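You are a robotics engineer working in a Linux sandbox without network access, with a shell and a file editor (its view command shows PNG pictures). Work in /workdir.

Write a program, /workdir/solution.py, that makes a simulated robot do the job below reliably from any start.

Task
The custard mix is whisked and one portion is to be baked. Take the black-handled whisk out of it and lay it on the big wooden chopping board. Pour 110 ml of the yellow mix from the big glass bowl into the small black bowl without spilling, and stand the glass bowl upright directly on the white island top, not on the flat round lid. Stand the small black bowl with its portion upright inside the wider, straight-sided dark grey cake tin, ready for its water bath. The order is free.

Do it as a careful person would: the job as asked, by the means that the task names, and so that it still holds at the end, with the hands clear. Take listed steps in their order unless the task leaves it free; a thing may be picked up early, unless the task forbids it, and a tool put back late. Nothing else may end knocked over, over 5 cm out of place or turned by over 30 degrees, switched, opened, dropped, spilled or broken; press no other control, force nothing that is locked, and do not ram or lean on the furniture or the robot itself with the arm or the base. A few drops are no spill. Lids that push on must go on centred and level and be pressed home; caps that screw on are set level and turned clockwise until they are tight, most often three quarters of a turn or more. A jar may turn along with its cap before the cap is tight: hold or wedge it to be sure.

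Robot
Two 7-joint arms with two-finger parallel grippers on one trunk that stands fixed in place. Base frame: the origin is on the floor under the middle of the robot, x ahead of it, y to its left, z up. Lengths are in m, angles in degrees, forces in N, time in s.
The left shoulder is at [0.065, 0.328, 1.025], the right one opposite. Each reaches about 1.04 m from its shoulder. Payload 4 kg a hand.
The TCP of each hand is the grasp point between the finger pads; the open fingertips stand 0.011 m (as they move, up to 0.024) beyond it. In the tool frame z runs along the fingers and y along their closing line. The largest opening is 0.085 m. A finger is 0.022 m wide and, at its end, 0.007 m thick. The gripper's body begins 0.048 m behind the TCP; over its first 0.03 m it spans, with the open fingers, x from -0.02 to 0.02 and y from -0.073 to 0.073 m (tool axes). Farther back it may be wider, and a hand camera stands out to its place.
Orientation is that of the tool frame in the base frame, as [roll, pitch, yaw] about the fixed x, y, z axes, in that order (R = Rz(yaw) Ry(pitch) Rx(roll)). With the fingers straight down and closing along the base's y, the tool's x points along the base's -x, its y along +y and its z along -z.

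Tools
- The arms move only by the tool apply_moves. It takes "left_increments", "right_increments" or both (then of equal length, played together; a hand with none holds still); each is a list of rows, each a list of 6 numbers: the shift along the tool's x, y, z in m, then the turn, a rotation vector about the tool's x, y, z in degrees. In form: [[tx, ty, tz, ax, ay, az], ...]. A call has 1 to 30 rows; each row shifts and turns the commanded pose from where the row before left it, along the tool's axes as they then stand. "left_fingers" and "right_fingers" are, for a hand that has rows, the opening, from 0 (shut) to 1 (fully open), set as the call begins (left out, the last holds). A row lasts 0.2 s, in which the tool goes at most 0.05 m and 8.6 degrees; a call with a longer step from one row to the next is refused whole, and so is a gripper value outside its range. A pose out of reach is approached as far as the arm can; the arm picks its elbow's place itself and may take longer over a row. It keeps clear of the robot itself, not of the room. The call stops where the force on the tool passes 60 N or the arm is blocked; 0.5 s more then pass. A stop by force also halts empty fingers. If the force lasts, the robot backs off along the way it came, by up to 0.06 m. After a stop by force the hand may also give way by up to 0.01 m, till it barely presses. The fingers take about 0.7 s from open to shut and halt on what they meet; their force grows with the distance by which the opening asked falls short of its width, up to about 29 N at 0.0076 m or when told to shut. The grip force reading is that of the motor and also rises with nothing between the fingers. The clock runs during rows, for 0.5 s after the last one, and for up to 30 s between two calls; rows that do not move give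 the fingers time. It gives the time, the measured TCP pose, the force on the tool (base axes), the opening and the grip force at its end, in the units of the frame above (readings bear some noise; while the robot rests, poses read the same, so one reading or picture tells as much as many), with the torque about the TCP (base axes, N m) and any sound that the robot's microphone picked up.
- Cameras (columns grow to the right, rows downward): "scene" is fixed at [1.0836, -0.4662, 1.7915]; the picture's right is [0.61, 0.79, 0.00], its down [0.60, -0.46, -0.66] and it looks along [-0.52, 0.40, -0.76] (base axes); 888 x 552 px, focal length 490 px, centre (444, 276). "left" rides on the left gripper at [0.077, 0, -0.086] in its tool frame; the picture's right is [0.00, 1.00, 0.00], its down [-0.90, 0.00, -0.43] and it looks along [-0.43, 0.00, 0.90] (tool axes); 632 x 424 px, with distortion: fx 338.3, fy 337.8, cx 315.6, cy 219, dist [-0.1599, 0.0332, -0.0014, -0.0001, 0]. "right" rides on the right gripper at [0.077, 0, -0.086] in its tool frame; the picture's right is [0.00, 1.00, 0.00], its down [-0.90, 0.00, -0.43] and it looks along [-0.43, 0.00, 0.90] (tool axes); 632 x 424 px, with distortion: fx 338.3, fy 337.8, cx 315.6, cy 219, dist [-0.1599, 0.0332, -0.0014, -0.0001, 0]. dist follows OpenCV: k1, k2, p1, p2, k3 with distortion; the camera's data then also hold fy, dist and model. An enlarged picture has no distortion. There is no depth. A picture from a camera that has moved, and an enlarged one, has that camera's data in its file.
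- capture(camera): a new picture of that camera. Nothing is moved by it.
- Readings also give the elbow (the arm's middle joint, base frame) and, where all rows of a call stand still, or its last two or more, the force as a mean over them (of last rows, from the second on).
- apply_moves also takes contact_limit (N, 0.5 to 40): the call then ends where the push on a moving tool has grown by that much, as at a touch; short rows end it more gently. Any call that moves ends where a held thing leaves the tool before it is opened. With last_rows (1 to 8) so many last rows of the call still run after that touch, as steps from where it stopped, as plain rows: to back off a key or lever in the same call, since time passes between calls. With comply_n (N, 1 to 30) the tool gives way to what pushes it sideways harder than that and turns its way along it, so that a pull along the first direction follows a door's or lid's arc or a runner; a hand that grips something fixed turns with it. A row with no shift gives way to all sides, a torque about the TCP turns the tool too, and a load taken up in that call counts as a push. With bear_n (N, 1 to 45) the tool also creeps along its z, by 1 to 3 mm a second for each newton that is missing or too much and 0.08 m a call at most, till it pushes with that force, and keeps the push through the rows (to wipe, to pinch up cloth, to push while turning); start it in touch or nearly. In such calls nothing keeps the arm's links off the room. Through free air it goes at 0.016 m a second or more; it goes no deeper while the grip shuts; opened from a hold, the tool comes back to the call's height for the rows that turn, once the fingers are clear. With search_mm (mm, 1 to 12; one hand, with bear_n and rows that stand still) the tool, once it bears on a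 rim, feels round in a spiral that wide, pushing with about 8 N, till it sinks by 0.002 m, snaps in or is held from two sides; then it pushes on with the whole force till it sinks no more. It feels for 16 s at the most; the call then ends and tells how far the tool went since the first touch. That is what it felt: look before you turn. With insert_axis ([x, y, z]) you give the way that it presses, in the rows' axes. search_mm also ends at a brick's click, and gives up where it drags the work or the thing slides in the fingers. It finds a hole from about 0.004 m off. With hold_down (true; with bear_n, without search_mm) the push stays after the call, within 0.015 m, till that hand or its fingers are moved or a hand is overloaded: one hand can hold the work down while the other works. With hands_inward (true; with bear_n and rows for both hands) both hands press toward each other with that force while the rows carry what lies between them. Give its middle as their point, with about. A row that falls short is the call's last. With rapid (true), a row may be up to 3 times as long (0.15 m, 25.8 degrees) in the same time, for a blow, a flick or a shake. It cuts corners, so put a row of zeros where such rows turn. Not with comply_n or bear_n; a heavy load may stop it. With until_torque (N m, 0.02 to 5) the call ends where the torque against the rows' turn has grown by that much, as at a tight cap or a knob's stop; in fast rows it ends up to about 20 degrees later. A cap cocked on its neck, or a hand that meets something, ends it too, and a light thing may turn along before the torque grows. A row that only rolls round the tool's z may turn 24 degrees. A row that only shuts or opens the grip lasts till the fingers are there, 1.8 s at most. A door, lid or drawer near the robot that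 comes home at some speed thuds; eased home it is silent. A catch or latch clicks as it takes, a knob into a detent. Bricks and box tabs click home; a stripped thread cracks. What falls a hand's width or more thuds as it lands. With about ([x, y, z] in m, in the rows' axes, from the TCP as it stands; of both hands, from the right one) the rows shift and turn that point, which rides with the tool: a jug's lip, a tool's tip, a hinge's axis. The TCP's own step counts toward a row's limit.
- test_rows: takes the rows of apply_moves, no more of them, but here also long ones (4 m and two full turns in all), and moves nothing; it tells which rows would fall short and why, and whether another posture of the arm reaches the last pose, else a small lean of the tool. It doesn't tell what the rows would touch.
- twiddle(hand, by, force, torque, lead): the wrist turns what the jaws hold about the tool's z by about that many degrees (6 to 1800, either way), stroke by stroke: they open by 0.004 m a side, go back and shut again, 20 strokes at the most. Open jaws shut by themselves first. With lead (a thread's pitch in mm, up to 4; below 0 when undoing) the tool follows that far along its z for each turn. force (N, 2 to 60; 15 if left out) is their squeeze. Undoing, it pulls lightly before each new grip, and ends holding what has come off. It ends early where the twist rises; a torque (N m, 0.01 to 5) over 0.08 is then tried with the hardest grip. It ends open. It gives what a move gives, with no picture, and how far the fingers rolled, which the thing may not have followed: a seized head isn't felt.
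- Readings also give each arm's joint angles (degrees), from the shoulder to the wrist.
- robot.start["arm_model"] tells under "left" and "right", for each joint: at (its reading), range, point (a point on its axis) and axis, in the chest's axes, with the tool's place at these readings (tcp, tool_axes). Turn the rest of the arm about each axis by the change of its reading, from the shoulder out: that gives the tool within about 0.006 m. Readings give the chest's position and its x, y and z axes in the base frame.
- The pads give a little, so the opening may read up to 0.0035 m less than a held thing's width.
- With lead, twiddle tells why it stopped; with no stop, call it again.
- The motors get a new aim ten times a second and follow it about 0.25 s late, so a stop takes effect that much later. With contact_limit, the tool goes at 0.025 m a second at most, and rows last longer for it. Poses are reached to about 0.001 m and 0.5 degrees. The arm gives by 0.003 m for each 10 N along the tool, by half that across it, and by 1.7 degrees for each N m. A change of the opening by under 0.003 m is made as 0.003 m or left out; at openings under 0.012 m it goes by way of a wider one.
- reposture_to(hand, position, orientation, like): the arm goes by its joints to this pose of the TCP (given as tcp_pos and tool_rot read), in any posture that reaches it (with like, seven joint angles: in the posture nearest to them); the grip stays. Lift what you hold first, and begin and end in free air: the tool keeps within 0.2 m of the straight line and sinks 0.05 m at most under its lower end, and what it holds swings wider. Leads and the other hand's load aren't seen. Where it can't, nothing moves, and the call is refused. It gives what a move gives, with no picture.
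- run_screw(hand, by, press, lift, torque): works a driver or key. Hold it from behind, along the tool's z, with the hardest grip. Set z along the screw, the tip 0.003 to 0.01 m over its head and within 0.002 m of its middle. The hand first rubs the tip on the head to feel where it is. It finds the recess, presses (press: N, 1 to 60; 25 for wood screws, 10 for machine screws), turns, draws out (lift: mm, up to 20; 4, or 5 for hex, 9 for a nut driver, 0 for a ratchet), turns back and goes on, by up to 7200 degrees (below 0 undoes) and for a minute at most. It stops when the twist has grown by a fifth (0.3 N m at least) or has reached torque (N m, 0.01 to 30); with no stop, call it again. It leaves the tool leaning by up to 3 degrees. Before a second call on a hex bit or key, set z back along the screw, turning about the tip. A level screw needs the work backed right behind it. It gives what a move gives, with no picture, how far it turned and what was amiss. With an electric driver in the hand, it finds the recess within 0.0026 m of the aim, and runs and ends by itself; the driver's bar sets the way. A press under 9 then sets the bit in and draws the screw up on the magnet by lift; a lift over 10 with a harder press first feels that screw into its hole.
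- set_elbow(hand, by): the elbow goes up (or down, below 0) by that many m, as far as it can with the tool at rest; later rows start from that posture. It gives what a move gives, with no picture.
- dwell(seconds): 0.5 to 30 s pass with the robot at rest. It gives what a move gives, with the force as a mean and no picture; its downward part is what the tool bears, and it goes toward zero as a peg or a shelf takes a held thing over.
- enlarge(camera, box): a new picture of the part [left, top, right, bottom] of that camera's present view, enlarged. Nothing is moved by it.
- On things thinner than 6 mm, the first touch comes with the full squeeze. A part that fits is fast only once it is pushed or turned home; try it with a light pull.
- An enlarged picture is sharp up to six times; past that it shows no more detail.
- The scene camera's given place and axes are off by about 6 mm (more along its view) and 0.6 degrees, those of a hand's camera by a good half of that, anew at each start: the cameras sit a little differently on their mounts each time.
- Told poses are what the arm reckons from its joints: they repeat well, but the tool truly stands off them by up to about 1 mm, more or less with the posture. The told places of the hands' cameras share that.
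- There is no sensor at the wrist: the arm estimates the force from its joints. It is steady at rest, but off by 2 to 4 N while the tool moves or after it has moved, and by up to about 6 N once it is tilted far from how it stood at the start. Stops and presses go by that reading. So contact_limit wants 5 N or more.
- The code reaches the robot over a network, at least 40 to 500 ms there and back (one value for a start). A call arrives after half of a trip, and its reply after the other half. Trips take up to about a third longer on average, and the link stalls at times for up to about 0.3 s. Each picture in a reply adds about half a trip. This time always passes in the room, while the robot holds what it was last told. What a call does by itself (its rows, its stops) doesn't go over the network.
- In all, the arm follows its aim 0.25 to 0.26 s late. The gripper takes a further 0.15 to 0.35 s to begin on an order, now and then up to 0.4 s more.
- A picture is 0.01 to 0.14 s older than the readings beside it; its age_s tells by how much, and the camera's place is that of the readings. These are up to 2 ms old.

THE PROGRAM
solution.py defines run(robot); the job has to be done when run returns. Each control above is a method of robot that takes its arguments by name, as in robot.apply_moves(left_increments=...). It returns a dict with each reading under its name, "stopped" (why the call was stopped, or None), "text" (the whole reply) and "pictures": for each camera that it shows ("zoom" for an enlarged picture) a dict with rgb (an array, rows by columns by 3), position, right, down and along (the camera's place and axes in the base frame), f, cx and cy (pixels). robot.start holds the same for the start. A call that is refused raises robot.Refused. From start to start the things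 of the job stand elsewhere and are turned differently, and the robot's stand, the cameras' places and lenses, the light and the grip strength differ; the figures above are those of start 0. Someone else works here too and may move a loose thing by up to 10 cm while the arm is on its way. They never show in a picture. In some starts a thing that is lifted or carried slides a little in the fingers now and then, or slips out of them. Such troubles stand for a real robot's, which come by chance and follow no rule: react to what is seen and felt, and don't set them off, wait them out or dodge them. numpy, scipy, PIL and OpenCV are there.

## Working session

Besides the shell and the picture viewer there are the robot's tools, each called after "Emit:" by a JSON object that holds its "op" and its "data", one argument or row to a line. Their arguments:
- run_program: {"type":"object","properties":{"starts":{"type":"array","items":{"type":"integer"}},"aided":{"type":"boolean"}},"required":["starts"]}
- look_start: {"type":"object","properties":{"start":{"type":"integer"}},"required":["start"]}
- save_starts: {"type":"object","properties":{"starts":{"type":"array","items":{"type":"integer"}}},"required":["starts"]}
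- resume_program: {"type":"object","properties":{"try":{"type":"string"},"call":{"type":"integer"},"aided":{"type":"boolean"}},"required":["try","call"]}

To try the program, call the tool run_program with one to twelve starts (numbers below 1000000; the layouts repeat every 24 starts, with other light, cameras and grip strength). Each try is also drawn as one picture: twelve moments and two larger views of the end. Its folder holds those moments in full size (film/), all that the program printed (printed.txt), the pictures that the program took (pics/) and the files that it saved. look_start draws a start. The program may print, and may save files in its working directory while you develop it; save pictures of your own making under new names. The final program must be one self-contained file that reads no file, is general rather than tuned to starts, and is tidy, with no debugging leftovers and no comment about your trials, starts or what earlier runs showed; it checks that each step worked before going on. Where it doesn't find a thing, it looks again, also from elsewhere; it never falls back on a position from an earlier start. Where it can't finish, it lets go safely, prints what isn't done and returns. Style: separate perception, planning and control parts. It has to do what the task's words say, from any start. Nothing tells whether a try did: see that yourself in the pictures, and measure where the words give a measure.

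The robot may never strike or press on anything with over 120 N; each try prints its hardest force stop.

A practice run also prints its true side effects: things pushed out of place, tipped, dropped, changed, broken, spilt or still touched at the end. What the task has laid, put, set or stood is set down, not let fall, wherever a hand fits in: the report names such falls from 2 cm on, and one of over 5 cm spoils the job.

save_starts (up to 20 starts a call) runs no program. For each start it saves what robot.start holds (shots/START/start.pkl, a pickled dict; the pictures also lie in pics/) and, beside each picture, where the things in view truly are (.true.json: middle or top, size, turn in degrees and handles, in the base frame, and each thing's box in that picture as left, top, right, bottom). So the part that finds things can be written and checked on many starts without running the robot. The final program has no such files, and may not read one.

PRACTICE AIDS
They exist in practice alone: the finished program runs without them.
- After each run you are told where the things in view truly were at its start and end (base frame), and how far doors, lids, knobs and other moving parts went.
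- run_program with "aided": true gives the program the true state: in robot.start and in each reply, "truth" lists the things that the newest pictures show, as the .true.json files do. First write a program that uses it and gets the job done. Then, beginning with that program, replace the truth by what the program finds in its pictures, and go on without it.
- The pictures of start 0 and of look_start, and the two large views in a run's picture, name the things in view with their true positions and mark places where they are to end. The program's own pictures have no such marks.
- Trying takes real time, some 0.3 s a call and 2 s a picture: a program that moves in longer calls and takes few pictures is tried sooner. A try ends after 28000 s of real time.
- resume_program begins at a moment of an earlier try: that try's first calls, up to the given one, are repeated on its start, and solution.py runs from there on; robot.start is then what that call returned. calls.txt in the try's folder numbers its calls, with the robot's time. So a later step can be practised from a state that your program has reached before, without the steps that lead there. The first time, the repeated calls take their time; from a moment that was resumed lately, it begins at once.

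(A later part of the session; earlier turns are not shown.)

```bash
cd /workdir; cat src/1_perception.py | head -420
```

```text
# ======================================================================================
# Perception: from pictures to places and levels
# ======================================================================================

WORK_AREA = (np.array([0.22, -0.62]), np.array([1.05, 0.62]))

BEAD = 0.1125                 # radius of the middle of the glass bowl's rim
FRONT_ARCS = {"left": np.arange(-90.0, 60.0, 3.0), "right": np.arange(-57.0, 91.0, 3.0)}

WALL_STEP = 0.0002            # between the heights at which a wall is searched for the custard's shore

# The black bowl during the pour: where it stands, and what is in it once its floor is covered.
Sighting = namedtuple("Sighting", "foot volume")


def ramp(values, low, high):
    return np.clip((values - low) / (high - low), 0.0, 1.0)


class View:
    """A picture with its camera model. Whatever is hidden or outside the picture reads as NaN."""

    def __init__(self, picture, covers=(), mount_error=0.0):
        self.rgb = np.asarray(picture["rgb"], np.float32)
        self.age = picture.get("age_s", 0.0)
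        self.origin = np.asarray(picture["position"], float) + mount_error
        self.axes = np.array([picture["right"], picture["down"], picture["along"]], float)
        self.focal = np.array([picture["f"], picture.get("fy", picture["f"])], float)
        self.centre = np.array([picture["cx"], picture["cy"]], float)
        self.dist = np.asarray(picture.get("dist", np.zeros(5)), float)
        self.size = np.array(self.rgb.shape[1::-1])
        self.hidden = np.zeros(self.rgb.shape[:2], np.uint8)
        for corners in covers:
            pixels = self.project(corners, clip=True)
            cv2.fillConvexPoly(self.hidden, cv2.convexHull(pixels.round().astype(np.int32)), 1)

    def project(self, points, clip=False):
        local = (np.asarray(points, float) - self.origin) @ self.axes.T
        flat = local[..., :2] / np.maximum(local[..., 2:], 1e-3)
        spread = (flat ** 2).sum(-1, keepdims=True)
        k1, k2, p1, p2, k3 = self.dist
        near = np.minimum(spread, 2.2)
        skew = 2 * flat.prod(-1, keepdims=True) * [p1, p2] + (near + 2 * flat ** 2) * [p2, p1]
        bent = flat * (1 + near * (k1 + near * (k2 + near * k3))) + np.where(spread < 2.2, skew, 0.0)
        pixels = self.centre + self.focal * bent
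        return np.clip(pixels, -1e4, 1e4) if clip else np.where(local[..., 2:] > 0.01, pixels, -1e4)

    def rays(self, pixels):
        matrix = np.array([[self.focal[0], 0, self.centre[0]], [0, self.focal[1], self.centre[1]], [0, 0, 1]])
        flat = cv2.undistortPoints(np.asarray(pixels, float).reshape(-1, 1, 2), matrix, self.dist)[:, 0]
        return unit(np.column_stack([flat, np.ones(len(flat))]) @ self.axes)

    def sample(self, image, points):
        pixels = np.clip(self.project(points), -1e4, 1e4).astype(np.float32)
        shape = pixels.shape[:-1]
        pixels = pixels.reshape(-1, shape[-1], 2)
        values = cv2.remap(image, pixels, None, cv2.INTER_LINEAR, borderMode=cv2.BORDER_CONSTANT,
                           borderValue=float("nan"))
        return values.reshape(shape)

    def masked(self, image):
        return np.where(self.hidden, np.nan, image).astype(np.float32)

    @cached_property
    def smooth(self):
        return cv2.GaussianBlur(self.rgb, (0, 0), 0.8) + 1.0

    @cached_property
    def white(self):
        """Brightness of the lit island top."""
        return float(np.percentile(self.smooth[::4, ::4].max(-1), 92))

    @cached_property
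    def light(self):
        """Logarithm of the brightness, 0 for the lit island top."""
        return self.masked(np.log((self.smooth.max(-1) + 10.0) / (self.white + 10.0)))

    @cached_property
    def shade(self):
        """Like light, but from all three colours, which shows clear glass against a glaring top."""
        return self.masked(np.log((self.smooth.mean(-1) + 10.0) / (self.white + 10.0)))

    @cached_property
    def yellow(self):
        red, green, blue = cv2.split(self.smooth)
        return self.masked(ramp(green / red, 0.58, 0.66) * ramp(blue / green, 0.70, 0.50)
                           * ramp(red / self.white, 0.25, 0.40))

    @cached_property
    def wood(self):
        red, green, blue = cv2.split(self.smooth)
        return self.masked(ramp(green / red, 0.70, 0.64) * ramp(blue / green, 0.62, 0.52)
                           * ramp(red / self.white, 0.22, 0.32))

    @cached_property
    def busy(self):
        """Strength of the edges, per pixel."""
        shade = np.log(cv2.GaussianBlur(self.smooth.mean(-1), (0, 0), 0.8) + 10.0)
        return self.masked(np.hypot(cv2.Sobel(shade, -1, 1, 0), cv2.Sobel(shade, -1, 0, 1)) / 8.0)

    @cached_property
    def bare(self):
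        """1 where the picture shows plain white top."""
        pale = self.smooth.min(-1) > np.maximum(0.38 * self.white, 0.62 * self.smooth.max(-1))
        return self.masked(pale & (np.nan_to_num(self.busy, nan=1.0) < 0.035))


def finger_corners(tool, opening):
    """Corners of a box around each finger of a hand."""
    gap = opening / 2
    tip = 0.029 - 0.013 * (opening / 0.085) ** 2
    outline = [(0.014, gap - 0.004, tip), (0.014, gap + 0.015, tip), (0.016, gap - 0.004, tip - 0.05),
               (0.016, gap + 0.024, tip - 0.04)]
    links = [(0.016, gap - 0.004, tip - 0.05), (0.024, gap + 0.02, tip - 0.04), (0.024, 0.078, -0.05),
             (0.024, 0.0, -0.05)]
    return [carried(tool, [(end * x, side * y, z) for x, y, z in part for end in (-1, 1)])
            for side in (-1, 1) for part in (outline, links)]


def hull_of(vessel, rim, margin=0.005):
    """Points around a vessel whose rim has the given pose."""
    spokes = radial(np.arange(0.0, 360.0, 10.0))
    return carried(rim, np.concatenate([(radius + margin) * spokes + (height - rim_of(vessel)[1]) * UP
                                        for radius, height in vessel.outside[[0, -2, -1]]]))


def grid_over(area, step, height):
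    xs, ys = (np.arange(low, high + step / 2, step) for low, high in zip(*area))
    return np.stack([*np.meshgrid(xs, ys, indexing="ij"), np.full((len(xs), len(ys)), height)], -1)


def area_around(point, reach):
    return WORK_AREA if point is None else (point[:2] - reach, point[:2] + reach)


def mean_seen(values, unseen):
    """Mean along the last axis, with a fixed value for what is out of sight."""
    return np.nan_to_num(values, nan=unseen).mean(-1)


def best_of(places, scores):
    index = np.unravel_index(np.argmax(scores), scores.shape)
    return places[index].copy(), float(scores[index])


# ---- rims ----------------------------------------------------------------------------

def rim_rays(view, image, rim, radius, azimuths, reach, least):
    """Rays to the edge near a circle where the image gets brighter outward."""
    offsets = np.linspace(-reach, reach, 41)
    spokes = radial(azimuths)
    profile = view.sample(image, carried(rim, (radius + offsets)[:, None] * spokes[:, None]))
    width = max(1.0, 0.0004 / (offsets[1] - offsets[0]))
    slope = np.nan_to_num(gaussian_filter1d(profile, width, axis=1, order=1, mode="nearest"))
    peak = slope[:, 1:-1].argmax(1) + 1
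    rows = np.arange(len(peak))
    before, top, after = (slope[rows, peak + k] for k in (-1, 0, 1))
    fine = np.clip(0.5 * (before - after) / np.minimum(before - 2 * top + after, -1e-9), -1, 1)
    found = offsets[peak] + fine * (offsets[1] - offsets[0])
    strong = top / (offsets[1] - offsets[0]) * 0.001 > least
    return (carried(rim, (radius + found)[:, None] * spokes) - view.origin)[strong]


def plane_radius(origin, rays, rim):
    """How far from the middle of a rim the rays cross its plane."""
    normal, offset = rim[:3, 2], rim[:3, 3] - origin
    return np.linalg.norm(rays * ((offset @ normal) / (rays @ normal))[..., None] - offset, axis=-1)


def fit_rim(sights, radius, place, slack, reaches, least):
    """Fit a circle to its edges in one or more views.

    sights are (view, image, azimuths); place makes the circle's pose of the unknowns, which start at
    zero and are expected within slack. Returns the pose and the share of the edge that agrees with it.
    """
    slack = np.asarray(slack, float)
    unknowns = np.zeros(len(slack))
    for reach in reaches:
        rim = place(unknowns * slack)
        edges = [(view.origin, rim_rays(view, image, rim, radius, azimuths, reach, least))
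                 for view, image, azimuths in sights]

        def misfit(trial):
            pose = place(trial * slack)
            gaps = [plane_radius(origin, rays, pose) - radius for origin, rays in edges]
            return np.concatenate([*gaps, 0.0005 * trial]) * 1000.0

        fit = least_squares(misfit, unknowns, loss="cauchy", f_scale=max(0.4, reach * 120), max_nfev=25)
        unknowns = fit.x
    agreeing = np.sum(np.abs(fit.fun[:-len(slack)]) < 1.3)
    return place(unknowns * slack), agreeing / max(1, sum(len(azimuths) for _, _, azimuths in sights))


# ---- the dark vessels ----------------------------------------------------------------

def outline_of(view, vessel, feet, azimuths):
    """Outline of upright vessels as seen in the plane of their rim, and where the rim itself forms it."""
    spokes = radial(azimuths)
    radii, heights = vessel.outside.T
    eye = view.origin[2] - feet.reshape(-1, 3)[0, 2]
    scales = (eye - heights[-1]) / (eye - heights)
    middles = view.origin + scales[:, None] * (feet[..., None, :] + heights[:, None] * UP - view.origin)
    widest = (middles @ spokes.T + (scales * radii)[:, None]).argmax(-2)
    middle = np.take_along_axis(middles, widest[..., None], axis=-2)
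    return middle + (scales * radii)[widest][..., None] * spokes, widest == len(radii) - 1


def spot_dark_vessel(view, vessel, area, floor=TOP, step=0.008):
    """Likeliest foot point of a dark vessel within an area, and a score from 0 to 1."""
    feet = grid_over(area, step, floor)
    azimuths = np.arange(0.0, 360.0, 12.0)
    outline, _ = outline_of(view, vessel, feet, azimuths)
    margin = step * radial(azimuths)
    outer, inner = view.sample(view.light, outline + margin), view.sample(view.light, outline - margin)
    deeper = view.sample(view.light, outline - 1.8 * margin)
    dark = ramp(np.fmax(inner, deeper), -0.45, -0.75)
    return best_of(feet, mean_seen(ramp(outer - inner, 0.1, 0.5) * dark, 0.15))


def fit_dark_rim(view, vessel, rim, slack, reaches=(0.010, 0.004, 0.002)):
    """Refine the place of a dark vessel's rim; slack tells how far it may be off along x, y and z."""
    azimuths = np.arange(0.0, 360.0, 3.0)
    radius, height = rim_of(vessel)
    _, against_top = outline_of(view, vessel, rim[:3, 3] - height * UP, azimuths)
    return fit_rim([(view, view.light, azimuths[against_top])], radius,
                   lambda shift: pose_of(rim[:3, 3] + shift), slack, reaches, 0.08)


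def find_dark_vessel(view, vessel, near=None, reach=0.15, floor=TOP):
    """Foot point of the black bowl or the cake tin, or None."""
    foot, score = spot_dark_vessel(view, vessel, area_around(near, reach), floor)
    if score < 0.4:
        return None
    rim, agreeing = fit_dark_rim(view, vessel, rim_frame(vessel, foot), (0.02, 0.02, 1e-5))
    return np.append(rim[:2, 3], floor) if agreeing > 0.3 else None


# ---- the glass bowl ------------------------------------------------------------------

def spot_custard(view, area, radius):
    """Middle of a round yellow pool of about that radius, and a score from 0 to 1."""
    places = grid_over(area, 0.008, TOP + 0.04)
    spokes = radius * radial(np.arange(0.0, 360.0, 20.0))
    pool = np.concatenate([share * spokes for share in (0.35, 0.63, 0.83)])
    around = np.concatenate([share * spokes for share in (1.15, 1.45)])
    inside = mean_seen(view.sample(view.yellow, places[..., None, :] + pool), 0.3)
    outside = mean_seen(view.sample(view.yellow, places[..., None, :] + around), 0.15)
    return best_of(places, inside - outside)


def bead_strengths(view, rim, azimuths, offsets, blur):
    """How much like the glass bowl's thin rim the picture looks, at offsets across the rim's expected line."""
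    points = carried(rim, BEAD * radial(azimuths))
    normals = unit(np.cross(radial(azimuths + 90.0) @ rim[:3, :3].T, points - view.origin))
    step = offsets[1] - offsets[0]
    profile = view.sample(view.shade, points[:, None] + offsets[:, None] * normals[:, None])
    profile = gaussian_filter1d(profile, 0.001 / step, axis=1)
    inner, outer = (np.roll(profile, side * round(0.005 / step), axis=1) - profile for side in (1, -1))
    ridge = np.nan_to_num(np.maximum(np.minimum(inner, outer), -np.maximum(inner, outer)))
    ridge = np.maximum(ridge, 0.0)
    ridge /= gaussian_filter1d(ridge, 0.002 / step, axis=1) + 0.03
    return gaussian_filter1d(ridge, blur / step, axis=1), points, normals


def fit_glass_rim(sights, rim, spans):
    """Pose of the glass bowl's rim near a guess, and how well the pictures bear it out.

    sights are (view, azimuths); spans tell how far it may be off along its x, y and z and about its x and y.
    """
    spans = np.asarray(spans, float)
    count = {2: 31, 3: 17, 4: 11, 5: 9}[np.count_nonzero(spans)]
    grid = np.stack(np.meshgrid(*(np.linspace(-1, 1, count) if span else [0.0] for span in spans)), -1).reshape(-1, 5)
    offsets = np.arange(-0.045, 0.045, 0.0004)
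    moved = np.zeros(5)
    for scale, blur in ((1.0, 0.0015), (0.4, 0.0008), (0.15, 0.0004)):
        trials = grid * scale * spans
        support = 0.0
        for view, azimuths in sights:
            strengths, points, normals = bead_strengths(view, rim, azimuths, offsets, blur)
            levers = np.column_stack([normals @ rim[:3, :3],
                                      np.radians(np.cross(points - rim[:3, 3], normals) @ rim[:3, :2])])
            cells = np.clip((trials @ levers.T - offsets[0]) / 0.0004 + 0.5, 0, len(offsets) - 1).astype(int)
            support = support + strengths[np.arange(len(azimuths)), cells].mean(1) / len(sights)
        best = np.argmax(support - 0.02 * ((moved + grid * scale) ** 2).sum(1))
        moved += grid[best] * scale
        rim = rim @ pose_of(trials[best, :3], turn([*trials[best, 3:], 0.0]))
    return rim, float(support[best])


def find_glass(view, near=None, reach=0.15):
    """Foot point of the standing glass bowl, or None."""
    pool, score = spot_custard(view, area_around(near, reach), 0.087)
    if score < 0.3:
        return None
    foot = np.append(pool[:2], TOP + LID_FLOOR)
    rim, support = fit_glass_rim([(view, np.arange(0.0, 360.0, 4.0))], rim_frame(GLASS, foot), (0.03, 0.03, 0, 0, 0))
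    return np.append(rim[:2, 3], foot[2]) if support > 0.25 else None


def rim_seen_by_each(views, rim):
    """Middle of the standing glass bowl's rim as each hand sees it from over its grip; None if it has gone."""
    fits = {hand: fit_glass_rim([(views[hand], FRONT_ARCS[hand])], rim, (0.022, 0.022, 0.01, 0, 0)) for hand in HANDS}
    middles = {hand: seen[:3, 3] for hand, (seen, support) in fits.items() if support > 0.6}
    return middles if len(middles) == 2 and level_distance(*middles.values()) < 0.025 else None


def find_held_glass(views, rim):
    """Pose of the rim of the glass bowl between the hands, or None."""
    seen, support = fit_glass_rim([(views[hand], FRONT_ARCS[hand]) for hand in HANDS], rim,
                                  (0.009, 0.004, 0.009, 5.0, 7.0))
    return seen if support > 0.4 else None


def black_bowl_under_lip(views, foot):
    """Foot point of the black bowl as seen past and through the held glass bowl; None if it has gone."""
    fits = [fit_dark_rim(view, BLACK, rim_frame(BLACK, foot), (0.02, 0.02, 1e-5)) for view in views.values()]
    middles = [rim[:2, 3] for rim, agreeing in fits if agreeing > 0.33 and level_distance(rim[:3, 3], foot) < 0.025]
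    return np.append(np.mean(middles, axis=0), foot[2]) if middles else None


# ---- levels --------------------------------------------------------------------------

def wall_of(view, vessel, rim, azimuths):
    """Points up the inner wall at each azimuth: in the rim's frame, and in the base frame where in sight."""
    heights = np.arange(vessel.inside[0, 1], vessel.inside[-1, 1], WALL_STEP)
    radii = np.interp(heights, vessel.inside[:, 1], vessel.inside[:, 0])
    local = radii[:, None] * radial(azimuths)[:, None] + (heights - rim_of(vessel)[1])[:, None] * UP
    wall = carried(rim, local)
    in_sight = plane_radius(view.origin, wall - view.origin, rim) < vessel.inside[-1, 0] + 0.0005
    return local, np.where(in_sight[..., None], wall, view.origin)


def fall_of(profiles, blur):
    """How much the values fall for each mm up the wall."""
    slope = gaussian_filter1d(profiles, blur / WALL_STEP, axis=1, order=1, mode="nearest")
    return np.nan_to_num(-slope) * 0.001 / WALL_STEP


def custard_in_glass(views, rim):
    """Volume of custard in the held glass bowl, or None."""
    shore = []
    for hand, azimuths in (("left", np.arange(-50.0, 15.0, 2.0)), ("right", np.arange(-15.0, 50.0, 2.0))):
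        local, wall = wall_of(views[hand], GLASS, rim, azimuths)
        fall = fall_of(views[hand].sample(views[hand].yellow, wall), 0.0006)
        shore.extend(local[np.arange(len(fall)), fall.argmax(1)][fall.max(1) > 0.17])
    return volume_below(GLASS, np.median(shore @ rim[2, :3]), tilt_of(rim)) if len(shore) > 15 else None


def custard_in_black_bowl(view, foot):
    """What a close view shows of the black bowl near a foot point; None if it is not there.

    The shore is the highest sharp line that runs level round the wall and has custard under it. Shadows
    and glints on the custard lie lower, and its mirror image on the wall is dim and has no sharp edge.
    """
    rim, agreeing = fit_dark_rim(view, BLACK, rim_frame(BLACK, foot), (0.02, 0.02, 0.01))
    if agreeing < 0.25:
        return None
    foot = np.append(rim[:2, 3], foot[2])
    local, wall = wall_of(view, BLACK, rim, azimuth_of(foot - view.origin) + np.arange(-80.0, 80.1))
    red, green, blue = (view.sample(view.masked(channel), wall) for channel in cv2.split(view.smooth))
    glow = np.log(np.maximum((red + green) / 2 - blue, 0.0) + 25.0)
    custard = np.nan_to_num(ramp(blue / red, 0.75, 0.6) * ramp(red / view.white, 0.2, 0.3))
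    edges = ramp(fall_of(glow, 0.0004) - fall_of(glow, 0.0012), 0.0, 0.04) * np.roll(custard, 8, axis=1)
    votes = gaussian_filter1d(edges.sum(0), 2.0)
    strong = np.flatnonzero(votes > max(15.0, 0.3 * votes.max()))
    if not len(strong):
        return Sighting(foot, None)
    shore = max(strong[strong > strong[-1] - 11], key=votes.__getitem__)
    return Sighting(foot, volume_below(BLACK, local[0, shore, 2]))


def portion_in_tin(view, near, reach):
    """Whether a pool as small as the black bowl's lies within the cake tin; None if the tin is not seen."""
    tin = find_dark_vessel(view, TIN, near, reach)
    if tin is None:
        return None
    pool, score = spot_custard(view, area_around(tin, 0.1), 0.05)
    return score > 0.35 and level_distance(pool, tin) < 0.05


# ---- the board, the whisk and the free top -------------------------------------------

def find_board(view, near=None, reach=0.15, least=0.45):
    """Pose of the middle of the chopping board's top, with x across its short side, or None."""
    low, high = area_around(near, reach)
    step = 0.008
    half = np.linalg.norm(high - low) / 2 + 0.3
    square = grid_over((np.full(2, -half), np.full(2, half)), step, 0.0)
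    inner = tuple(int(side / step) // 2 * 2 + 1 for side in BOARD_SIZE[::-1])
    outer = tuple(cells + 12 for cells in inner)
    best = (least, None)
    for heading in np.arange(-90.0, 90.0, 3.0):
        axes = tipped(heading, 0.0)
        places = carried(pose_of(np.append((low + high) / 2, BOARD_TOP), axes), square)
        wood = np.nan_to_num(view.sample(view.wood, places), nan=0.3)
        on, around = (cv2.boxFilter(wood, -1, size, normalize=False) for size in (inner, outer))
        scores = on / np.prod(inner) - 0.5 * (around - on) / (np.prod(outer) - np.prod(inner))
        within = np.all((places[..., :2] >= low) & (places[..., :2] <= high), -1)
        middle, score = best_of(places, np.where(within, scores, 0.0))
        if score > best[0]:
            best = (score, pose_of(middle, axes))
    return best[1]


def dark_bars(view, darkest, distance):
    """Thick, dark, oblong blobs: the rays to the two ends of each, and its width as an angle."""
    dark = (np.nan_to_num(view.light, nan=0.0) < darkest).astype(np.uint8)
    size = int(0.016 * view.focal[0] / distance) // 2 * 2 + 1
    dark = cv2.morphologyEx(dark, cv2.MORPH_CLOSE, np.ones((5, 5), np.uint8))
    dark = cv2.morphologyEx(dark, cv2.MORPH_OPEN, cv2.getStructuringElement(cv2.MORPH_ELLIPSE, (size, size)))
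    bars = []
    for contour in cv2.findContours(dark, cv2.RETR_EXTERNAL, cv2.CHAIN_APPROX_NONE)[0]:
        pixels = contour[:, 0].astype(float)
        if pixels.min() < 2 or np.any(pixels.max(0) > view.size - 3):
            continue
        local = view.rays(pixels) @ view.axes.T
        flat = local[:, :2] / local[:, 2:]
        middle = flat.mean(0)
        along, across = np.linalg.svd(flat - middle, full_matrices=False)[2]
```

```bash
cd /workdir; sed -n '420,483p' src/1_perception.py; cat src/2_planning.py
```

```text
        along, across = np.linalg.svd(flat - middle, full_matrices=False)[2]
        length, width = (flat - middle) @ along, (flat - middle) @ across
        if np.ptp(length) > 1.8 * np.ptp(width):
            inset = 0.25 * np.ptp(width)
            ends = [np.append(middle + along * end, 1.0) for end in (length.min() + inset, length.max() - inset)]
            bars.append((unit(np.array(ends) @ view.axes), np.ptp(width)))
    return bars


def meeting_point(origins, rays):
    """The point nearest to two rays, and how far apart they pass."""
    depths = np.linalg.lstsq(np.column_stack([rays[0], -rays[1]]), origins[1] - origins[0], rcond=None)[0]
    points = [origin + depth * ray for origin, depth, ray in zip(origins, depths, rays)]
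    return (points[0] + points[1]) / 2, np.linalg.norm(points[0] - points[1])


def find_whisk(views, height):
    """Middle of the whisk's handle and the direction toward its wires, from two views; or None."""
    origins = [view.origin for view in views]
    best = (3.0, None)
    for darkest in (-0.75, -0.95, -1.15):
        first, second = (dark_bars(view, darkest, view.origin[2] - height) for view in views)
        for (rays_a, width), (rays_b, _) in ((a, b) for a in first for b in second):
            for rays_c in (rays_b, rays_b[::-1]):
                ends, gaps = zip(*(meeting_point(origins, pair) for pair in zip(rays_a, rays_c)))
                middle = (ends[0] + ends[1]) / 2
                thickness = width * ((middle - origins[0]) @ views[0].axes[2])
                misfit = np.linalg.norm([max(gaps) / 0.004, (thickness - HANDLE_WIDTH) / 0.005,
                                         (np.linalg.norm(ends[1] - ends[0]) + 0.012 - HANDLE_LENGTH) / 0.008])
                if misfit < best[0] and TOP < middle[2] < TOP + 0.22:
                    best = (misfit, (middle, unit(ends[1] - ends[0])))
    if best[1] is None:
        return None
    middle, axis = best[1]
    if abs(axis[2]) > 0.25:
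        return middle, -np.sign(axis[2]) * axis

    def wires(direction):
        places = middle + np.linspace(0.065, 0.11, 20)[:, None, None] * direction
        places = places + np.linspace(-0.012, 0.012, 25)[:, None] * unit(np.cross(UP, direction))
        return sum(np.nan_to_num(view.sample(view.busy, places), nan=0.03).max(1).mean() for view in views)

    return middle, max((axis, -axis), key=wires)


def handle_is_at(view, handle, axis):
    """Whether a close view shows the dark handle along that line."""
    line = handle + np.linspace(-0.03, 0.035, 14)[:, None] * axis
    across = np.array([-0.006, 0.0, 0.006])[:, None, None] * unit(np.cross(axis, handle - view.origin))
    return np.mean(np.nan_to_num(view.sample(view.light, line + across), nan=-1.0) < -0.55) > 0.85


def clearance_map(views, bowl=None):
    """Places on the island top, and how far each is from anything but plain top or the given black bowl."""
    step = 0.004
    places = grid_over((WORK_AREA[0], WORK_AREA[1] + [0.15, 0.0]), step, TOP)
    bare = np.any([np.nan_to_num(view.sample(view.bare, places)) > 0.5 for view in views], axis=0)
    if bowl is not None:
        bare |= (level_distance(places, bowl) < rim_of(BLACK)[0] + 0.015) & (places[..., 0] > bowl[0] - 0.04)
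    _, labels, stats, _ = cv2.connectedComponentsWithStats((~bare).astype(np.uint8))
    bare |= (stats[:, cv2.CC_STAT_AREA] < 8)[labels]
    padded = np.pad(bare, 1).astype(np.uint8)
    return places, step * cv2.distanceTransform(padded, cv2.DIST_L2, 5)[1:-1, 1:-1]


# ======================================================================================
# Planning: from places to poses of the hands, and from levels to tilts
# ======================================================================================

TRAVEL = TOP + 0.24           # empty fingers pass over everything at this height
CARRY = TOP + 0.10            # the foot of a carried bowl passes over the others at this height
CAMERA = np.array([0.077, 0.0, -0.086])
SIGHT = unit([-0.24, 0.0, 0.97])              # a line of sight well clear of the fingers, in tool axes
LIP_SHORT, BELLY_GAP = 0.020, 0.006           # lip short of the black bowl's middle, belly over its rim
LEAST_MARGIN = 6.0                            # to a joint's limit

# A pinch on a rim: where, the slope of the wall there, the opening before it and the least width it reads.
Pinch = namedtuple("Pinch", "radius depth slope opening thinnest")
PINCHES = {GLASS.name: Pinch(0.1066, 0.014, 19.0, 0.45, 0.003), BLACK.name: Pinch(0.0615, 0.002, 13.0, 0.38, 0.0008)}


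class Arm:
    """Kinematic model of one arm."""

    def __init__(self, start, hand):
        model = start["arm_model"][hand]
        chest = pose_of(start["chest position"], np.transpose(start["chest axes"]))
        self.rest, self.limits = np.radians(model["at"]), np.radians(model["range"])
        self.limits[3, 0] = np.radians(15.0)
        self.points = carried(chest, model["point"])
        self.axes = unit(model["axis"]) @ chest[:3, :3].T
        self.tool = chest @ pose_of(model["tcp"], axes_from(model["tool_axes"][2], np.array(model["tool_axes"][0])))
        self.shoulder = self.points[1]

    def forward(self, joints):
        """Pose of the tool, and a point and the direction of each joint's axis."""
        turns = Rotation.from_rotvec(self.axes * (joints - self.rest)[:, None]).as_matrix()
        moved, points, axes = np.eye(4), [], []
        for point, axis, rotation in zip(self.points, self.axes, turns):
            points.append(carried(moved, point))
            axes.append(moved[:3, :3] @ axis)
            moved = moved @ pose_of(point - rotation @ point, rotation)
        return moved @ self.tool, np.array(points), np.array(axes)

    def solve(self, pose, joints=None):
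        """Joint angles that come nearest to a pose, away from their limits."""
        if joints is None:
            joints = np.radians([self.bearing(pose[:3, 3]) * self.axes[0, 2], 20, 0, 90, 0, 50, -40])
        middle, half = self.limits.mean(1), np.ptp(self.limits, axis=1) / 2
        for count in range(50):
            tool, points, axes = self.forward(joints)
            miss = np.append(pose[:3, 3] - tool[:3, 3], 0.3 * np.radians(turn_vector(pose[:3, :3] @ tool[:3, :3].T)))
            jacobian = np.vstack([np.cross(axes, tool[:3, 3] - points).T, 0.3 * axes.T])
            inverse = jacobian.T @ np.linalg.inv(jacobian @ jacobian.T + 1e-4 * np.eye(6))
            inward = -0.25 * ((joints - middle) / half) ** 9 * (count < 40)
            step = inverse @ miss + inward - inverse @ (jacobian @ inward)
            joints = np.clip(joints + step * min(1.0, 0.3 / (np.abs(step).max() + 1e-9)), *self.limits.T)
            if np.abs(step).max() < 0.003:
                break
        return joints

    def reaches(self, poses):
        """Whether the arm takes these poses one after the other, at ease and under the lamp."""
        joints = None
        for pose in poses:
            joints = self.solve(pose, joints)
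            tool, points, _ = self.forward(joints)
            distance, angle = pose_gap(tool, pose)
            margin = np.degrees(np.abs(self.limits - joints[:, None]).min())
            too_high = np.any((points[:, 0] > 0.47) & (points[:, 2] > HEADROOM))
            if distance > 0.002 or angle > 1.0 or margin < LEAST_MARGIN or too_high:
                return False
        return True

    def bearing(self, point):
        return azimuth_of(point - self.shoulder)


def straight(start, goal, stride=0.04, spin=7.0):
    """Poses along a straight line, one for each row."""
    distance, angle = pose_gap(start, goal)
    count = int(max(distance / stride, angle / spin)) + 1
    return [blend(start, goal, (k + 1) / count) for k in range(count)]


def eased(start, goal, stride=0.011, spin=1.7):
    """Like straight, but starting and ending gently."""
    distance, angle = pose_gap(start, goal)
    count = min(30, int(max(distance / stride, angle / spin)) + 2)
    return [blend(start, goal, (1 - np.cos(np.pi * (k + 1) / count)) / 2) for k in range(count)]


def overhead(start, goal):
    """A path that rises, crosses above everything on the island and comes down to the goal."""
    if level_distance(start[:3, 3], goal[:3, 3]) < 0.02 and pose_gap(start, goal)[1] < 10:
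        return straight(start, goal)
    stops = [start, *(shifted(pose, max(0.0, TRAVEL - pose[2, 3]) * UP) for pose in (start, goal)), goal]
    return [pose for a, b in zip(stops, stops[1:]) if not np.allclose(a, b) for pose in straight(a, b)]


def leaning(heading, lean):
    """Tool axes with the fingers down and leaning forward, and the camera in front."""
    return tipped(heading, -lean) @ np.diag([1.0, -1.0, -1.0])


def station(arm):
    """Where a hand waits, out of the way of the other."""
    side = np.sign(arm.shoulder[1])
    return pose_of([0.38, 0.06 + 0.32 * side, TRAVEL + 0.04], leaning(0.0, 25.0))


def viewpoint(arm, target):
    """A pose from which the hand's camera looks down at a point; None if the arm has none."""
    for lean in (30.0, 15.0, 45.0, 0.0, 60.0):
        axes = leaning(0.5 * arm.bearing(target), lean)
        sight, mount = axes @ SIGHT, axes @ CAMERA
        distance = max(0.24, (TRAVEL + mount[2] - target[2]) / -sight[2])
        pose = pose_of(target - distance * sight - mount, axes)
        if arm.reaches([pose]):
            return pose
    return None


def survey_points(arm):
    """Points to look at, one after the other, to see all of an arm's side of the island."""
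    side = np.sign(arm.shoulder[1])
    return [np.array([x, side * y, TOP + 0.05]) for x, y in
            ((0.5, 0.3), (0.68, 0.34), (0.66, 0.1), (0.5, 0.05), (0.85, 0.15), (0.55, 0.5))]


# ---- the whisk -----------------------------------------------------------------------

def whisk_grip(arm, handle, axis):
    """Pose of the fingers astride the handle, a little toward the wires; None if out of reach."""
    point = handle + 0.02 * axis + 0.004 * UP
    point[2] = max(point[2], TOP + 0.027)
    facing = axis if axis @ radial(0.5 * arm.bearing(point)) > 0 else -axis
    for lean in (0.0, 10.0, 20.0, 30.0):
        pose = pose_of(point, leaning(azimuth_of(facing), lean))
        if arm.reaches([shifted(pose, 0.06 * UP), pose]):
            return pose
    return None


def with_wires_raised(grip, axis):
    """Tool axes that bring the whisk just past level, since it droops in the fingers."""
    slope = np.degrees(np.arcsin(-axis[2]))
    return turn(unit(np.cross(axis, UP)) * (slope + 4.0)) @ grip[:3, :3]


def whisk_lay(arm, axes, axis, board):
    """Pose of the hand that lays the whisk slantwise across the middle of the board; or None."""
    slants = azimuth_of(board[:3, 0]) + np.array([-55.0, 55.0, 125.0, -125.0])
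    swings = (slants - azimuth_of(axis) + 180.0) % 360.0 - 180.0
    for swing in sorted(swings, key=lambda angle: abs(azimuth_of(turn(angle * UP) @ axes[:, 0]) + 20.0)):
        point = board[:3, 3] - (WHISK_MIDDLE - 0.02) * radial(azimuth_of(axis) + swing)
        pose = pose_of(point + 0.026 * UP, turn(swing * UP) @ axes)
        if arm.reaches([shifted(pose, (TRAVEL - pose[2, 3]) * UP), pose]):
            return pose
    return None


def lies_on(board, handle, axis):
    ends = carried(np.linalg.inv(board), handle + np.array([[-0.035], [0.2]]) * axis)
    return np.all(np.abs(ends[:, :2]) < np.array(BOARD_SIZE) / 2) and abs(handle[2] - BOARD_TOP - 0.015) < 0.025


# ---- the bowls -----------------------------------------------------------------------

def rim_grip(vessel, azimuth, lean):
    """Pose of a hand that pinches the wall at an azimuth, leaning along the rim; in the rim's frame."""
    pinch = PINCHES[vessel.name]
    out, slope, lean = radial(azimuth), np.radians(pinch.slope), np.radians(lean)
    down = -UP * np.cos(slope) - out * np.sin(slope)
    ahead = np.cross(out, UP) * np.sign(azimuth)
    return pose_of(pinch.radius * out - pinch.depth * UP,
                   axes_from(down * np.cos(lean) + ahead * np.sin(lean), ahead))


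def off_the_rim(vessel, rim, grip, distance=0.05):
    """The hand's pose drawn back along the wall until its fingertips are over the rim."""
    slope = np.radians(PINCHES[vessel.name].slope)
    back = UP * np.cos(slope) + unit(grip[:3, 3] * [1, 1, 0]) * np.sin(slope)
    return rim @ shifted(grip, distance * back)


GLASS_GRIPS = {"left": rim_grip(GLASS, 105.0, 45.0), "right": rim_grip(GLASS, -105.0, 45.0)}


def can_hold_glass(arms, rims):
    """Whether both hands can hold the glass bowl in these poses, clear of the robot itself."""
    columns = [np.zeros(3), *(arm.shoulder for arm in arms.values())]
    return (min(level_distance(rim[:3, 3], column) for rim in rims for column in columns) > 0.21
            and all(arms[hand].reaches([rim @ GLASS_GRIPS[hand] for rim in rims]) for hand in HANDS))


def glass_heading(arms, foot):
    """Which way the hands face when they take up or put down the glass bowl there; or None."""
    for heading in (0.0, 15.0, -15.0, 30.0, -30.0):
        if can_hold_glass(arms, [rim_frame(GLASS, foot + rise * UP, heading) for rise in (CARRY - TOP, 0.0)]):
            return heading
    return None


def pouring_pose(bowl, heading, tilt):
    """Pose of the glass bowl's rim when its lip is over the black bowl that has this foot point."""
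    axes = tipped(heading, tilt)
    front = np.insert(GLASS.outside - [0.0, rim_of(GLASS)[1]], 1, 0.0, axis=1) @ axes.T
    middle = bowl - LIP_SHORT * radial(heading) - front[-1]
    middle[2] = bowl[2] + rim_of(BLACK)[1] + BELLY_GAP - front[:, 2].min()
    return pose_of(middle, axes)


def pouring_heading(arms, bowl, steepest):
    """Which way to pour into the black bowl, tipping up to the given tilt; or None."""
    for heading in (0.0, 15.0, 30.0, -15.0, 45.0, -30.0, 60.0):
        if can_hold_glass(arms, [pouring_pose(bowl, heading, tilt) for tilt in (15.0, 28.0, steepest)]):
            return heading
    return None


def black_bowl_heading(arms, grips, foot, neighbours=()):
    """Which way the hands face when they take up or put down the black bowl there; or None."""
    facing = np.mean([0.5 * arms[hand].bearing(foot) for hand in grips])
    for heading in facing + np.array([0.0, 12.0, -12.0, 25.0, -25.0, 50.0, -50.0]):
        high, low = (rim_frame(BLACK, np.append(foot[:2], height), heading) for height in (CARRY, foot[2]))
        free = all(level_distance((low @ grip)[:3, 3], place) > rim_of(vessel)[0] + 0.04
                   for grip in grips.values() for vessel, place in neighbours)
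        if free and all(arms[hand].reaches([high @ grip, low @ grip]) for hand, grip in grips.items()):
            return heading
    return None


def black_bowl_ways(arms, start, goal, neighbours):
    """Grips that can move the black bowl between two foot points, with the heading at the start.

    Two hands are steadier, so they come first. The far hand reaches farther the more it leans.
    """
    near, far = sorted(HANDS, key=lambda hand: level_distance(arms[hand].shoulder, (start + goal) / 2))
    side = np.sign(arms[near].shoulder[1])
    pairs = [{near: rim_grip(BLACK, 72.0 * side, 20.0), far: rim_grip(BLACK, -72.0 * side, lean)}
             for lean in (35.0, 45.0, 51.0, 57.0)]
    singles = [{hand: rim_grip(BLACK, 90.0 * outward, lean)} for hand, outer in ((near, side), (far, -side))
               for lean, outward in ((25.0, outer), (25.0, -outer), (12.0, outer), (32.0, outer), (0.0, outer))]

    def ways(choices):
        for grips in choices:
            heading = black_bowl_heading(arms, grips, start, neighbours)
            if heading is not None and black_bowl_heading(arms, grips, goal) is not None:
                yield grips, heading

    return chain(islice(ways(pairs), 1), ways(singles))


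def free_spots(places, room, board, keep_off, near):
    """Places on the island top with room to spare, the best first; keep_off lists (point, distance)."""
    over_board = np.abs(carried(np.linalg.inv(board), places)[..., :2]) - np.array(BOARD_SIZE) / 2
    room = np.minimum(room, np.linalg.norm(np.maximum(over_board, 0.0), axis=-1) - 0.115)
    for point, distance in keep_off:
        room = np.minimum(room, level_distance(places, point) - distance)
    merit = np.where(room > 0.0, np.minimum(room, 0.03) + 0.05 * (1.0 - level_distance(places, near)), 0.0)
    for _ in range(40):
        place, best = best_of(places, merit)
        if best <= 0.0:
            return
        merit[level_distance(places, place) < 0.025] = 0.0
        yield place


# ---- the pour ------------------------------------------------------------------------

TILTS = np.arange(5.0, 66.0)
CAPACITIES = np.array([volume_below(GLASS, -GLASS.inside[-1, 0] * np.sin(np.radians(tilt)), tilt)
                       for tilt in TILTS])


def brimming_tilt(volume):
    """The tilt at which so much custard stands level with the lip of the glass bowl."""
    return float(np.interp(-volume, -CAPACITIES, TILTS))


class Flow:
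    """How custard runs over the lip. Many guesses at the fill and the runniness are weighed by the levels seen."""

    STEP, HEAD = 0.1, 50.0        # s; ml over the lip at which a guess's rate holds
    DELAY, LAG = 0.5, 1.1         # s until the custard lands, and s in which it spreads to the far wall
    CLING = 50.0                  # ml that stand over the lip without running
    BRISK, LAST = 32.0, 8.0       # ml that may be about to run: at most, and as the portion is reached

    def __init__(self, fill, poured, time, tilt):
        errors, rates = np.meshgrid(np.arange(-170.0, 150.0, 1.5), [20.0, 30.0, 45.0])
        self.fills, self.rates = fill - self.CLING + errors.ravel(), rates.ravel()
        self.doubt = 4.0 * np.log1p((errors.ravel() / 75.0) ** 2) + (np.log(self.rates / 30.0) / 0.4) ** 2
        self.before = poured
        self.tilts, self.levels = [(time, tilt)], []

    def tipped(self, begin, end, tilt):
        self.tilts += [(begin, self.tilts[-1][1]), (end, tilt)]

    def saw(self, time, volume):
        """Note a level; none to be seen means that the floor is still bare, unless it was covered before."""
        if volume is not None or max([self.before, *(level or 0.0 for _, level in self.levels)]) < 30.0:
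            self.levels.append((time, volume))

    def guesses(self, time):
        """For each guess: what it has in the black bowl or on the way by then, and how badly it fits."""
        times = np.arange(self.tilts[0][0], time + self.STEP, self.STEP)
        rooms = np.interp(np.interp(times, *np.transpose(self.tilts)), TILTS, CAPACITIES)
        gone, shown = np.zeros(len(self.fills)), [np.zeros(len(self.fills))]
        for room in rooms:
            gone += self.STEP * self.rates * (np.maximum(self.fills - gone - room, 0.0) / self.HEAD) ** 1.5
            shown.append(shown[-1] + (gone - shown[-1]) * self.STEP / self.LAG)
        cost = self.doubt.copy()
        for moment, volume in self.levels:
            expected = self.before + shown[np.searchsorted(times, moment - self.DELAY)]
            if volume is None:
                miss = np.maximum(expected - 24.0, 0.0) / 4.0
            else:
                miss = (volume + 0.25 * max(0.0, 60.0 - volume) - expected) / (3.0 + 0.15 * max(0.0, 60.0 - volume))
            cost += np.exp((moment - time) / 10.0) * 4.0 * (np.sqrt(1.0 + miss ** 2 / 2.0) - 1.0)
        return self.before + gone, cost - cost.min()

    def poured(self, time):
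        """What will be in the black bowl if the flow is cut at that time."""
        poured, cost = self.guesses(time)
        return float(np.average(poured, weights=np.exp(-cost / 2.0)))

    def wanted_tilt(self, time):
        """A tilt for that time that pours neither too fast nor too much, even by the fullest likely guess."""
        poured, cost = self.guesses(time)
        fullest = np.argmax(np.where(cost < 2.0, self.fills, 0.0))
        aim = min(poured[fullest] + self.BRISK, PORTION + self.LAST)
        return brimming_tilt(self.fills[fullest] + self.before - aim)
```

```bash
cd /workdir; sed -n '1,330p' src/3_control.py
```

```text
# ======================================================================================
# Control: moving the robot and checking each step
# ======================================================================================

FELL_SHORT = "a pose was out of reach"


class Body:
    """The robot's hands and cameras, with the pose last asked of each hand."""

    def __init__(self, robot):
        self.robot, self.state = robot, robot.start
        self.computed, self.pictures, self.trips = process_time(), 0, [0.2]
        self.arms = {hand: Arm(robot.start, hand) for hand in HANDS}
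        self.aim = {hand: self.tool(hand) for hand in HANDS}
        self.first_tools, self.mount_errors = dict(self.aim), {hand: np.zeros(3) for hand in HANDS}
        self.first_views = {camera: self.view_of(camera, picture)
                            for camera, picture in robot.start["pictures"].items()}

    @property
    def trip(self):
        """How long a call takes there and back."""
        return float(np.median(self.trips))

    @property
    def time(self):
        """The robot's time now, reckoned on from its last reading."""
        return self.state["time_s"] + process_time() - self.computed + self.trip * (0.5 + 1.5 * self.pictures)

    def note(self, state, lasted=None):
        """Keep a call's readings; one that lasted a known time also tells how long the network takes."""
        if lasted is not None:
            lost = state["time_s"] - self.state["time_s"] - lasted - (process_time() - self.computed)
            self.trips.append(max(0.04, lost / (1.0 + 1.5 * self.pictures)))
        self.state, self.computed, self.pictures = state, process_time(), 0

    def tool(self, hand):
        axes = Rotation.from_euler("xyz", self.state[f"{hand}_tool_rot"], degrees=True).as_matrix()
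        return pose_of(self.state[f"{hand}_tcp_pos"], axes)

    def width(self, hand):
        return self.state[f"{hand}_grip_width"]

    def view_of(self, camera, picture, covers=()):
        if camera not in HANDS:
            return View(picture, covers)
        tool = self.tool(camera)
        return View(picture, [*finger_corners(tool, self.width(camera)), *covers],
                    tool[:3, :3] @ self.mount_errors[camera])

    def calibrate(self, hand, seen, true):
        """Correct the place of a hand's camera by where it sees a point whose true place is known."""
        self.mount_errors[hand] = self.mount_errors[hand] + self.tool(hand)[:3, :3].T @ (true - seen)

    def view(self, camera, covers=(), box=None):
        """A new picture, or an enlarged part of one."""
        reply = self.robot.capture(camera=camera) if box is None else self.robot.enlarge(camera=camera, box=box)
        self.pictures += 1
        return self.view_of(camera, reply["pictures"][camera if box is None else "zoom"], covers)

    def box_around(self, hand, points):
        """The part of a hand camera's picture in which these points now lie."""
        view = self.first_views[hand]
        pixels = view.project(carried(self.first_tools[hand] @ np.linalg.inv(self.tool(hand)), points))
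        low = np.clip(pixels.min(0), 0, view.size - 60)
        high = np.clip(pixels.max(0), low + 60, view.size)
        return [int(value) for value in (*low, *high)]

    def play(self, paths, opening=None, **options):
        """Run the hands through lists of poses, a row for each; returns why they stopped short, or None."""
        count = max(len(path) for path in paths.values())
        for first in range(0, count, 30):
            call = dict(options)
            for hand, path in paths.items():
                poses = [self.aim[hand], *(path[min(k, len(path) - 1)] for k in range(first, min(count, first + 30)))]
                steps = [np.linalg.inv(a) @ b for a, b in zip(poses, poses[1:])]
                call[f"{hand}_increments"] = [[*step[:3, 3].tolist(), *turn_vector(step[:3, :3]).tolist()]
                                              for step in steps]
                if opening is not None:
                    call[f"{hand}_fingers"] = opening
                self.aim[hand] = poses[-1]
            self.note(self.robot.apply_moves(**call), None if options else 0.2 * (len(poses) - 1) + 0.5)
            gaps = np.array([pose_gap(self.aim[hand], self.tool(hand)) for hand in paths])
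            reason = self.state["stopped"] or (FELL_SHORT if np.any(gaps > [0.012, 6.0]) else None)
            if reason:
                self.aim.update({hand: self.tool(hand) for hand in paths})
                return reason
        return None

    def move(self, goals, stride=0.04, **options):
        """Move the hands straight to their goals; returns why they stopped short, or None."""
        return self.play({hand: straight(self.aim[hand], goal, stride) for hand, goal in goals.items()}, **options)

    def travel(self, goals, opening=None):
        """Bring empty hands to their goals over everything on the island; tells whether they arrived."""
        self.aim.update({hand: self.tool(hand) for hand in goals})
        return not self.play({hand: overhead(self.aim[hand], goal) for hand, goal in goals.items()}, opening)

    def set_fingers(self, hands, opening):
        self.play({hand: [self.aim[hand]] * 5 for hand in hands}, opening)

    def wait(self, seconds):
        self.note(self.robot.dwell(seconds=seconds))

    def stand_by(self, hands=HANDS):
        """Bring empty hands to their stations, in the posture that all plans start from."""
        for hand in hands:
            goal, here = station(self.arms[hand]), self.tool(hand)
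            posture = np.degrees(self.arms[hand].solve(goal))
            distance, angle = pose_gap(here, goal)
            if distance > 0.01:
                self.travel({hand: goal if angle < 100.0 else pose_of(goal[:3, 3], here[:3, :3])})
            if np.abs(posture - self.state[f"{hand}_joint angles"]).max() > 20.0:
                angles = Rotation.from_matrix(goal[:3, :3]).as_euler("xyz", degrees=True)
                with suppress(self.robot.Refused):
                    self.note(self.robot.reposture_to(hand=hand, position=goal[:3, 3].tolist(),
                                                      orientation=angles.tolist(), like=posture.tolist()))
                self.aim[hand] = self.tool(hand)

    def look(self, hand, target):
        """A view down at a point from an empty hand; None if the hand can't get there."""
        pose = viewpoint(self.arms[hand], target)
        return self.view(hand) if pose is not None and self.travel({hand: pose}, 0.0) else None


class Hold:
    """A bowl that one hand or both pinch by its rim."""

    def __init__(self, body, vessel, hands, rim):
        self.body, self.vessel, self.hands = body, vessel, list(hands)
        self.origin, self.stands, self.grips = rim, True, {}
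        self.assume(rim)

    def assume(self, rim):
        """Take this for the present pose of the rim."""
        self.grips = {hand: np.linalg.inv(rim) @ self.body.aim[hand] for hand in self.hands}

    @property
    def rim(self):
        hand = self.hands[0]
        return self.body.aim[hand] @ np.linalg.inv(self.grips[hand])

    @property
    def pinching(self):
        """The hands that still have the wall between their fingers."""
        return [hand for hand in self.hands if self.body.width(hand) > PINCHES[self.vessel.name].thinnest]

    def view(self, camera, box=None):
        """A view past the held bowl."""
        return self.body.view(camera, [hull_of(self.vessel, self.rim)], box)

    def play(self, rims, **options):
        return self.body.play({hand: [rim @ grip for rim in rims] for hand, grip in self.grips.items()}, **options)

    def follow(self, rims, **options):
        """Move the bowl through poses of its rim; returns why it stopped short, or None."""
        self.stands = False
        reason = self.play(rims, **options) if self.pinching == self.hands else None
        if self.pinching != self.hands:
            raise Trouble(f"the {self.vessel.name} slipped from the fingers")
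        return reason

    def carry(self, goal):
        reason = self.follow(eased(self.rim, goal))
        if reason == FELL_SHORT:
            reason = self.follow(eased(self.rim, goal))
        if reason:
            raise Trouble(f"the {self.vessel.name} could not be carried on: {reason}")

    def hover(self, place, heading):
        """Carry the bowl upright to high above a place."""
        self.carry(rim_frame(self.vessel, np.append(place[:2], CARRY), heading))

    def lift(self):
        """Raise the bowl from where it is to the height at which it is carried."""
        self.hover(self.rim[:3, 3], azimuth_of(self.rim[:3, 0]))

    def sink(self, foot):
        """Lower the bowl until something bears it; returns how high that is over the foot point's height."""
        def height():
            return self.rim[2, 3] - rim_of(self.vessel)[1] - foot[2]

        for _ in range(2):
            near = shifted(self.rim, -max(0.0, height() - 0.012) * UP)
            path = straight(self.rim, near, 0.005) + straight(near, shifted(near, -0.032 * UP), 0.002)
            self.play(path, contact_limit=3.0 + 3.0 * len(self.hands))
            if height() < 0.012:
                break
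        self.stands = True
        return height()

    def lower(self, foot, heading):
        """Lower the hovering bowl until it stands; tells whether that was at the height of the foot point."""
        self.carry(rim_frame(self.vessel, foot + (0.08 if self.vessel is BLACK else 0.025) * UP, heading))
        return self.sink(foot) < 0.012

    def release(self):
        """Open the fingers and draw them back, though not before the bowl stands on something."""
        if self.pinching and not self.stands:
            self.sink(TOP * UP)
        rim = self.rim
        self.body.set_fingers(self.hands, PINCHES[self.vessel.name].opening)
        self.body.move({hand: off_the_rim(self.vessel, rim, grip) for hand, grip in self.grips.items()}, 0.01)


class GlassHold(Hold):
    """The glass bowl between both hands, whose cameras tell how it sags or slides in the fingers."""

    def __init__(self, body, rim):
        super().__init__(body, GLASS, HANDS, rim)
        self.views = {}

    def inspect(self):
        """Look how the bowl lies in the hands; returns the volume of custard in it, or None."""
        self.views = {hand: self.body.view(hand) for hand in HANDS}
        seen = find_held_glass(self.views, self.rim)
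        if seen is None:
            return None
        self.assume(seen)
        return custard_in_glass(self.views, seen)


class Pour:
    """Tips the held glass bowl over the black bowl until the portion is in it."""

    def __init__(self, hold, bowl, poured):
        self.body, self.hold = hold.body, hold
        self.bowl, self.poured = bowl, poured
        self.heading, self.tilt, self.fill = 0.0, 0.0, None
        self.looks = 0

    def pose(self, tilt):
        return pouring_pose(self.bowl, self.heading, tilt)

    def line_up(self):
        """Bring the lip over the black bowl, tipped to a little short of pouring."""
        self.fill = self.hold.inspect() or self.hold.inspect()
        if self.fill is None:
            raise Trouble("the custard in the glass bowl can't be made out")
        self.heading = pouring_heading(self.body.arms, self.bowl, brimming_tilt(self.fill - PORTION - 80.0))
        if self.heading is None:
            raise Trouble("the black bowl stands out of reach for pouring")
        for short, rise in ((11.0, 0.01), (5.0, 0.0)):
            self.hold.carry(shifted(self.pose(brimming_tilt(self.fill) - short), rise * UP))
            self.fill = max(self.hold.inspect() or self.fill, self.fill - 60.0)
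            seen = black_bowl_under_lip(self.hold.views, self.bowl)
            if seen is None:
                raise Trouble("the black bowl is not under the lip")
            self.bowl = seen
        self.tilt = brimming_tilt(self.fill) - 2.0
        self.hold.carry(self.pose(self.tilt))

    def sight(self, flow):
        """Read the level, through each hand's camera in turn; None if the black bowl is not where it was."""
        for _ in HANDS:
            self.looks += 1
            hand = HANDS[self.looks % 2]
            view = self.hold.view(hand, self.body.box_around(hand, hull_of(BLACK, rim_frame(BLACK, self.bowl), 0.02)))
            taken = self.body.time - self.body.trip - view.age
            sighting = custard_in_black_bowl(view, self.bowl)
            if sighting and level_distance(sighting.foot, self.bowl) < 0.018:
                flow.saw(taken, sighting.volume)
                return sighting
        return None

    def tip(self, flow, tilt, rows):
        path = [self.pose(angle) for angle in np.linspace(self.tilt, tilt, rows + 1)[1:]]
        reason = self.hold.follow(path)
        self.tilt = tilt
        reached = self.body.state["time_s"] - 0.25
        flow.tipped(reached - 0.2 * rows, reached, tilt)
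        return reason

    def stream(self, flow):
        """Pour until the portion is about to be reached; tells whether all went as planned."""
        deadline = self.body.time + 60.0
        while self.body.time < deadline:
            if self.sight(flow) is None:
                return False
            if flow.poured(self.body.time + self.body.trip + 0.6) > PORTION - 1.0:
                return True
            tilt = min(flow.wanted_tilt(self.body.time + self.body.trip + 1.2), self.tilt + 2.0, 60.0)
            if not -0.3 < tilt - self.tilt < 0.12 and self.tip(flow, tilt, 2 if tilt - self.tilt < 1.0 else 4):
                return False
        return False

    def settle(self, flow):
        """Cut the flow, let the lip drain and the custard come to rest, and measure it."""
        self.tip(flow, self.tilt - 5.0, 3)
        self.body.wait(2.5)
        volumes = [sighting.volume for sighting in (self.sight(flow) for _ in HANDS) if sighting and sighting.volume]
        expected = flow.poured(self.body.time)
        self.poured = float(np.median([*volumes, expected])) if len(volumes) == 2 else max([*volumes, expected])

    def run(self):
        """Pour, and top up if need be."""
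        self.line_up()
        flow = Flow(self.fill, self.poured, self.body.time, self.tilt)
        for _ in range(3):
            steady = self.stream(flow)
            self.settle(flow)
            if self.poured > PORTION - 6.0:
                return
            if not steady:
                raise Trouble("the pour was broken off")


class Job:
    """The steps of the job, and where the things were last seen."""

    def __init__(self, robot):
        self.body = Body(robot)
        self.finders = {GLASS.name: find_glass,
                        BLACK.name: lambda view, *where: find_dark_vessel(view, BLACK, *where),
                        TIN.name: lambda view, *where: find_dark_vessel(view, TIN, *where)}
        views = self.body.first_views
        self.places = {}
        for name, find in self.finders.items():
            cameras = ("left", "right", "scene") if name == BLACK.name else ("scene", "left", "right")
            self.places[name] = next((foot for foot in (find(views[camera]) for camera in cameras)
                                      if foot is not None), None)
        self.board = find_board(views["scene"])
        self.lid, self.poured = None, 0.0

    # ---- finding things ----

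    def search(self, what, guess, find):
        """Look for a thing where it is expected, then over the island with one hand and the other."""
        hands = HANDS if guess is None or guess[1] > 0.1 else HANDS[::-1]
```

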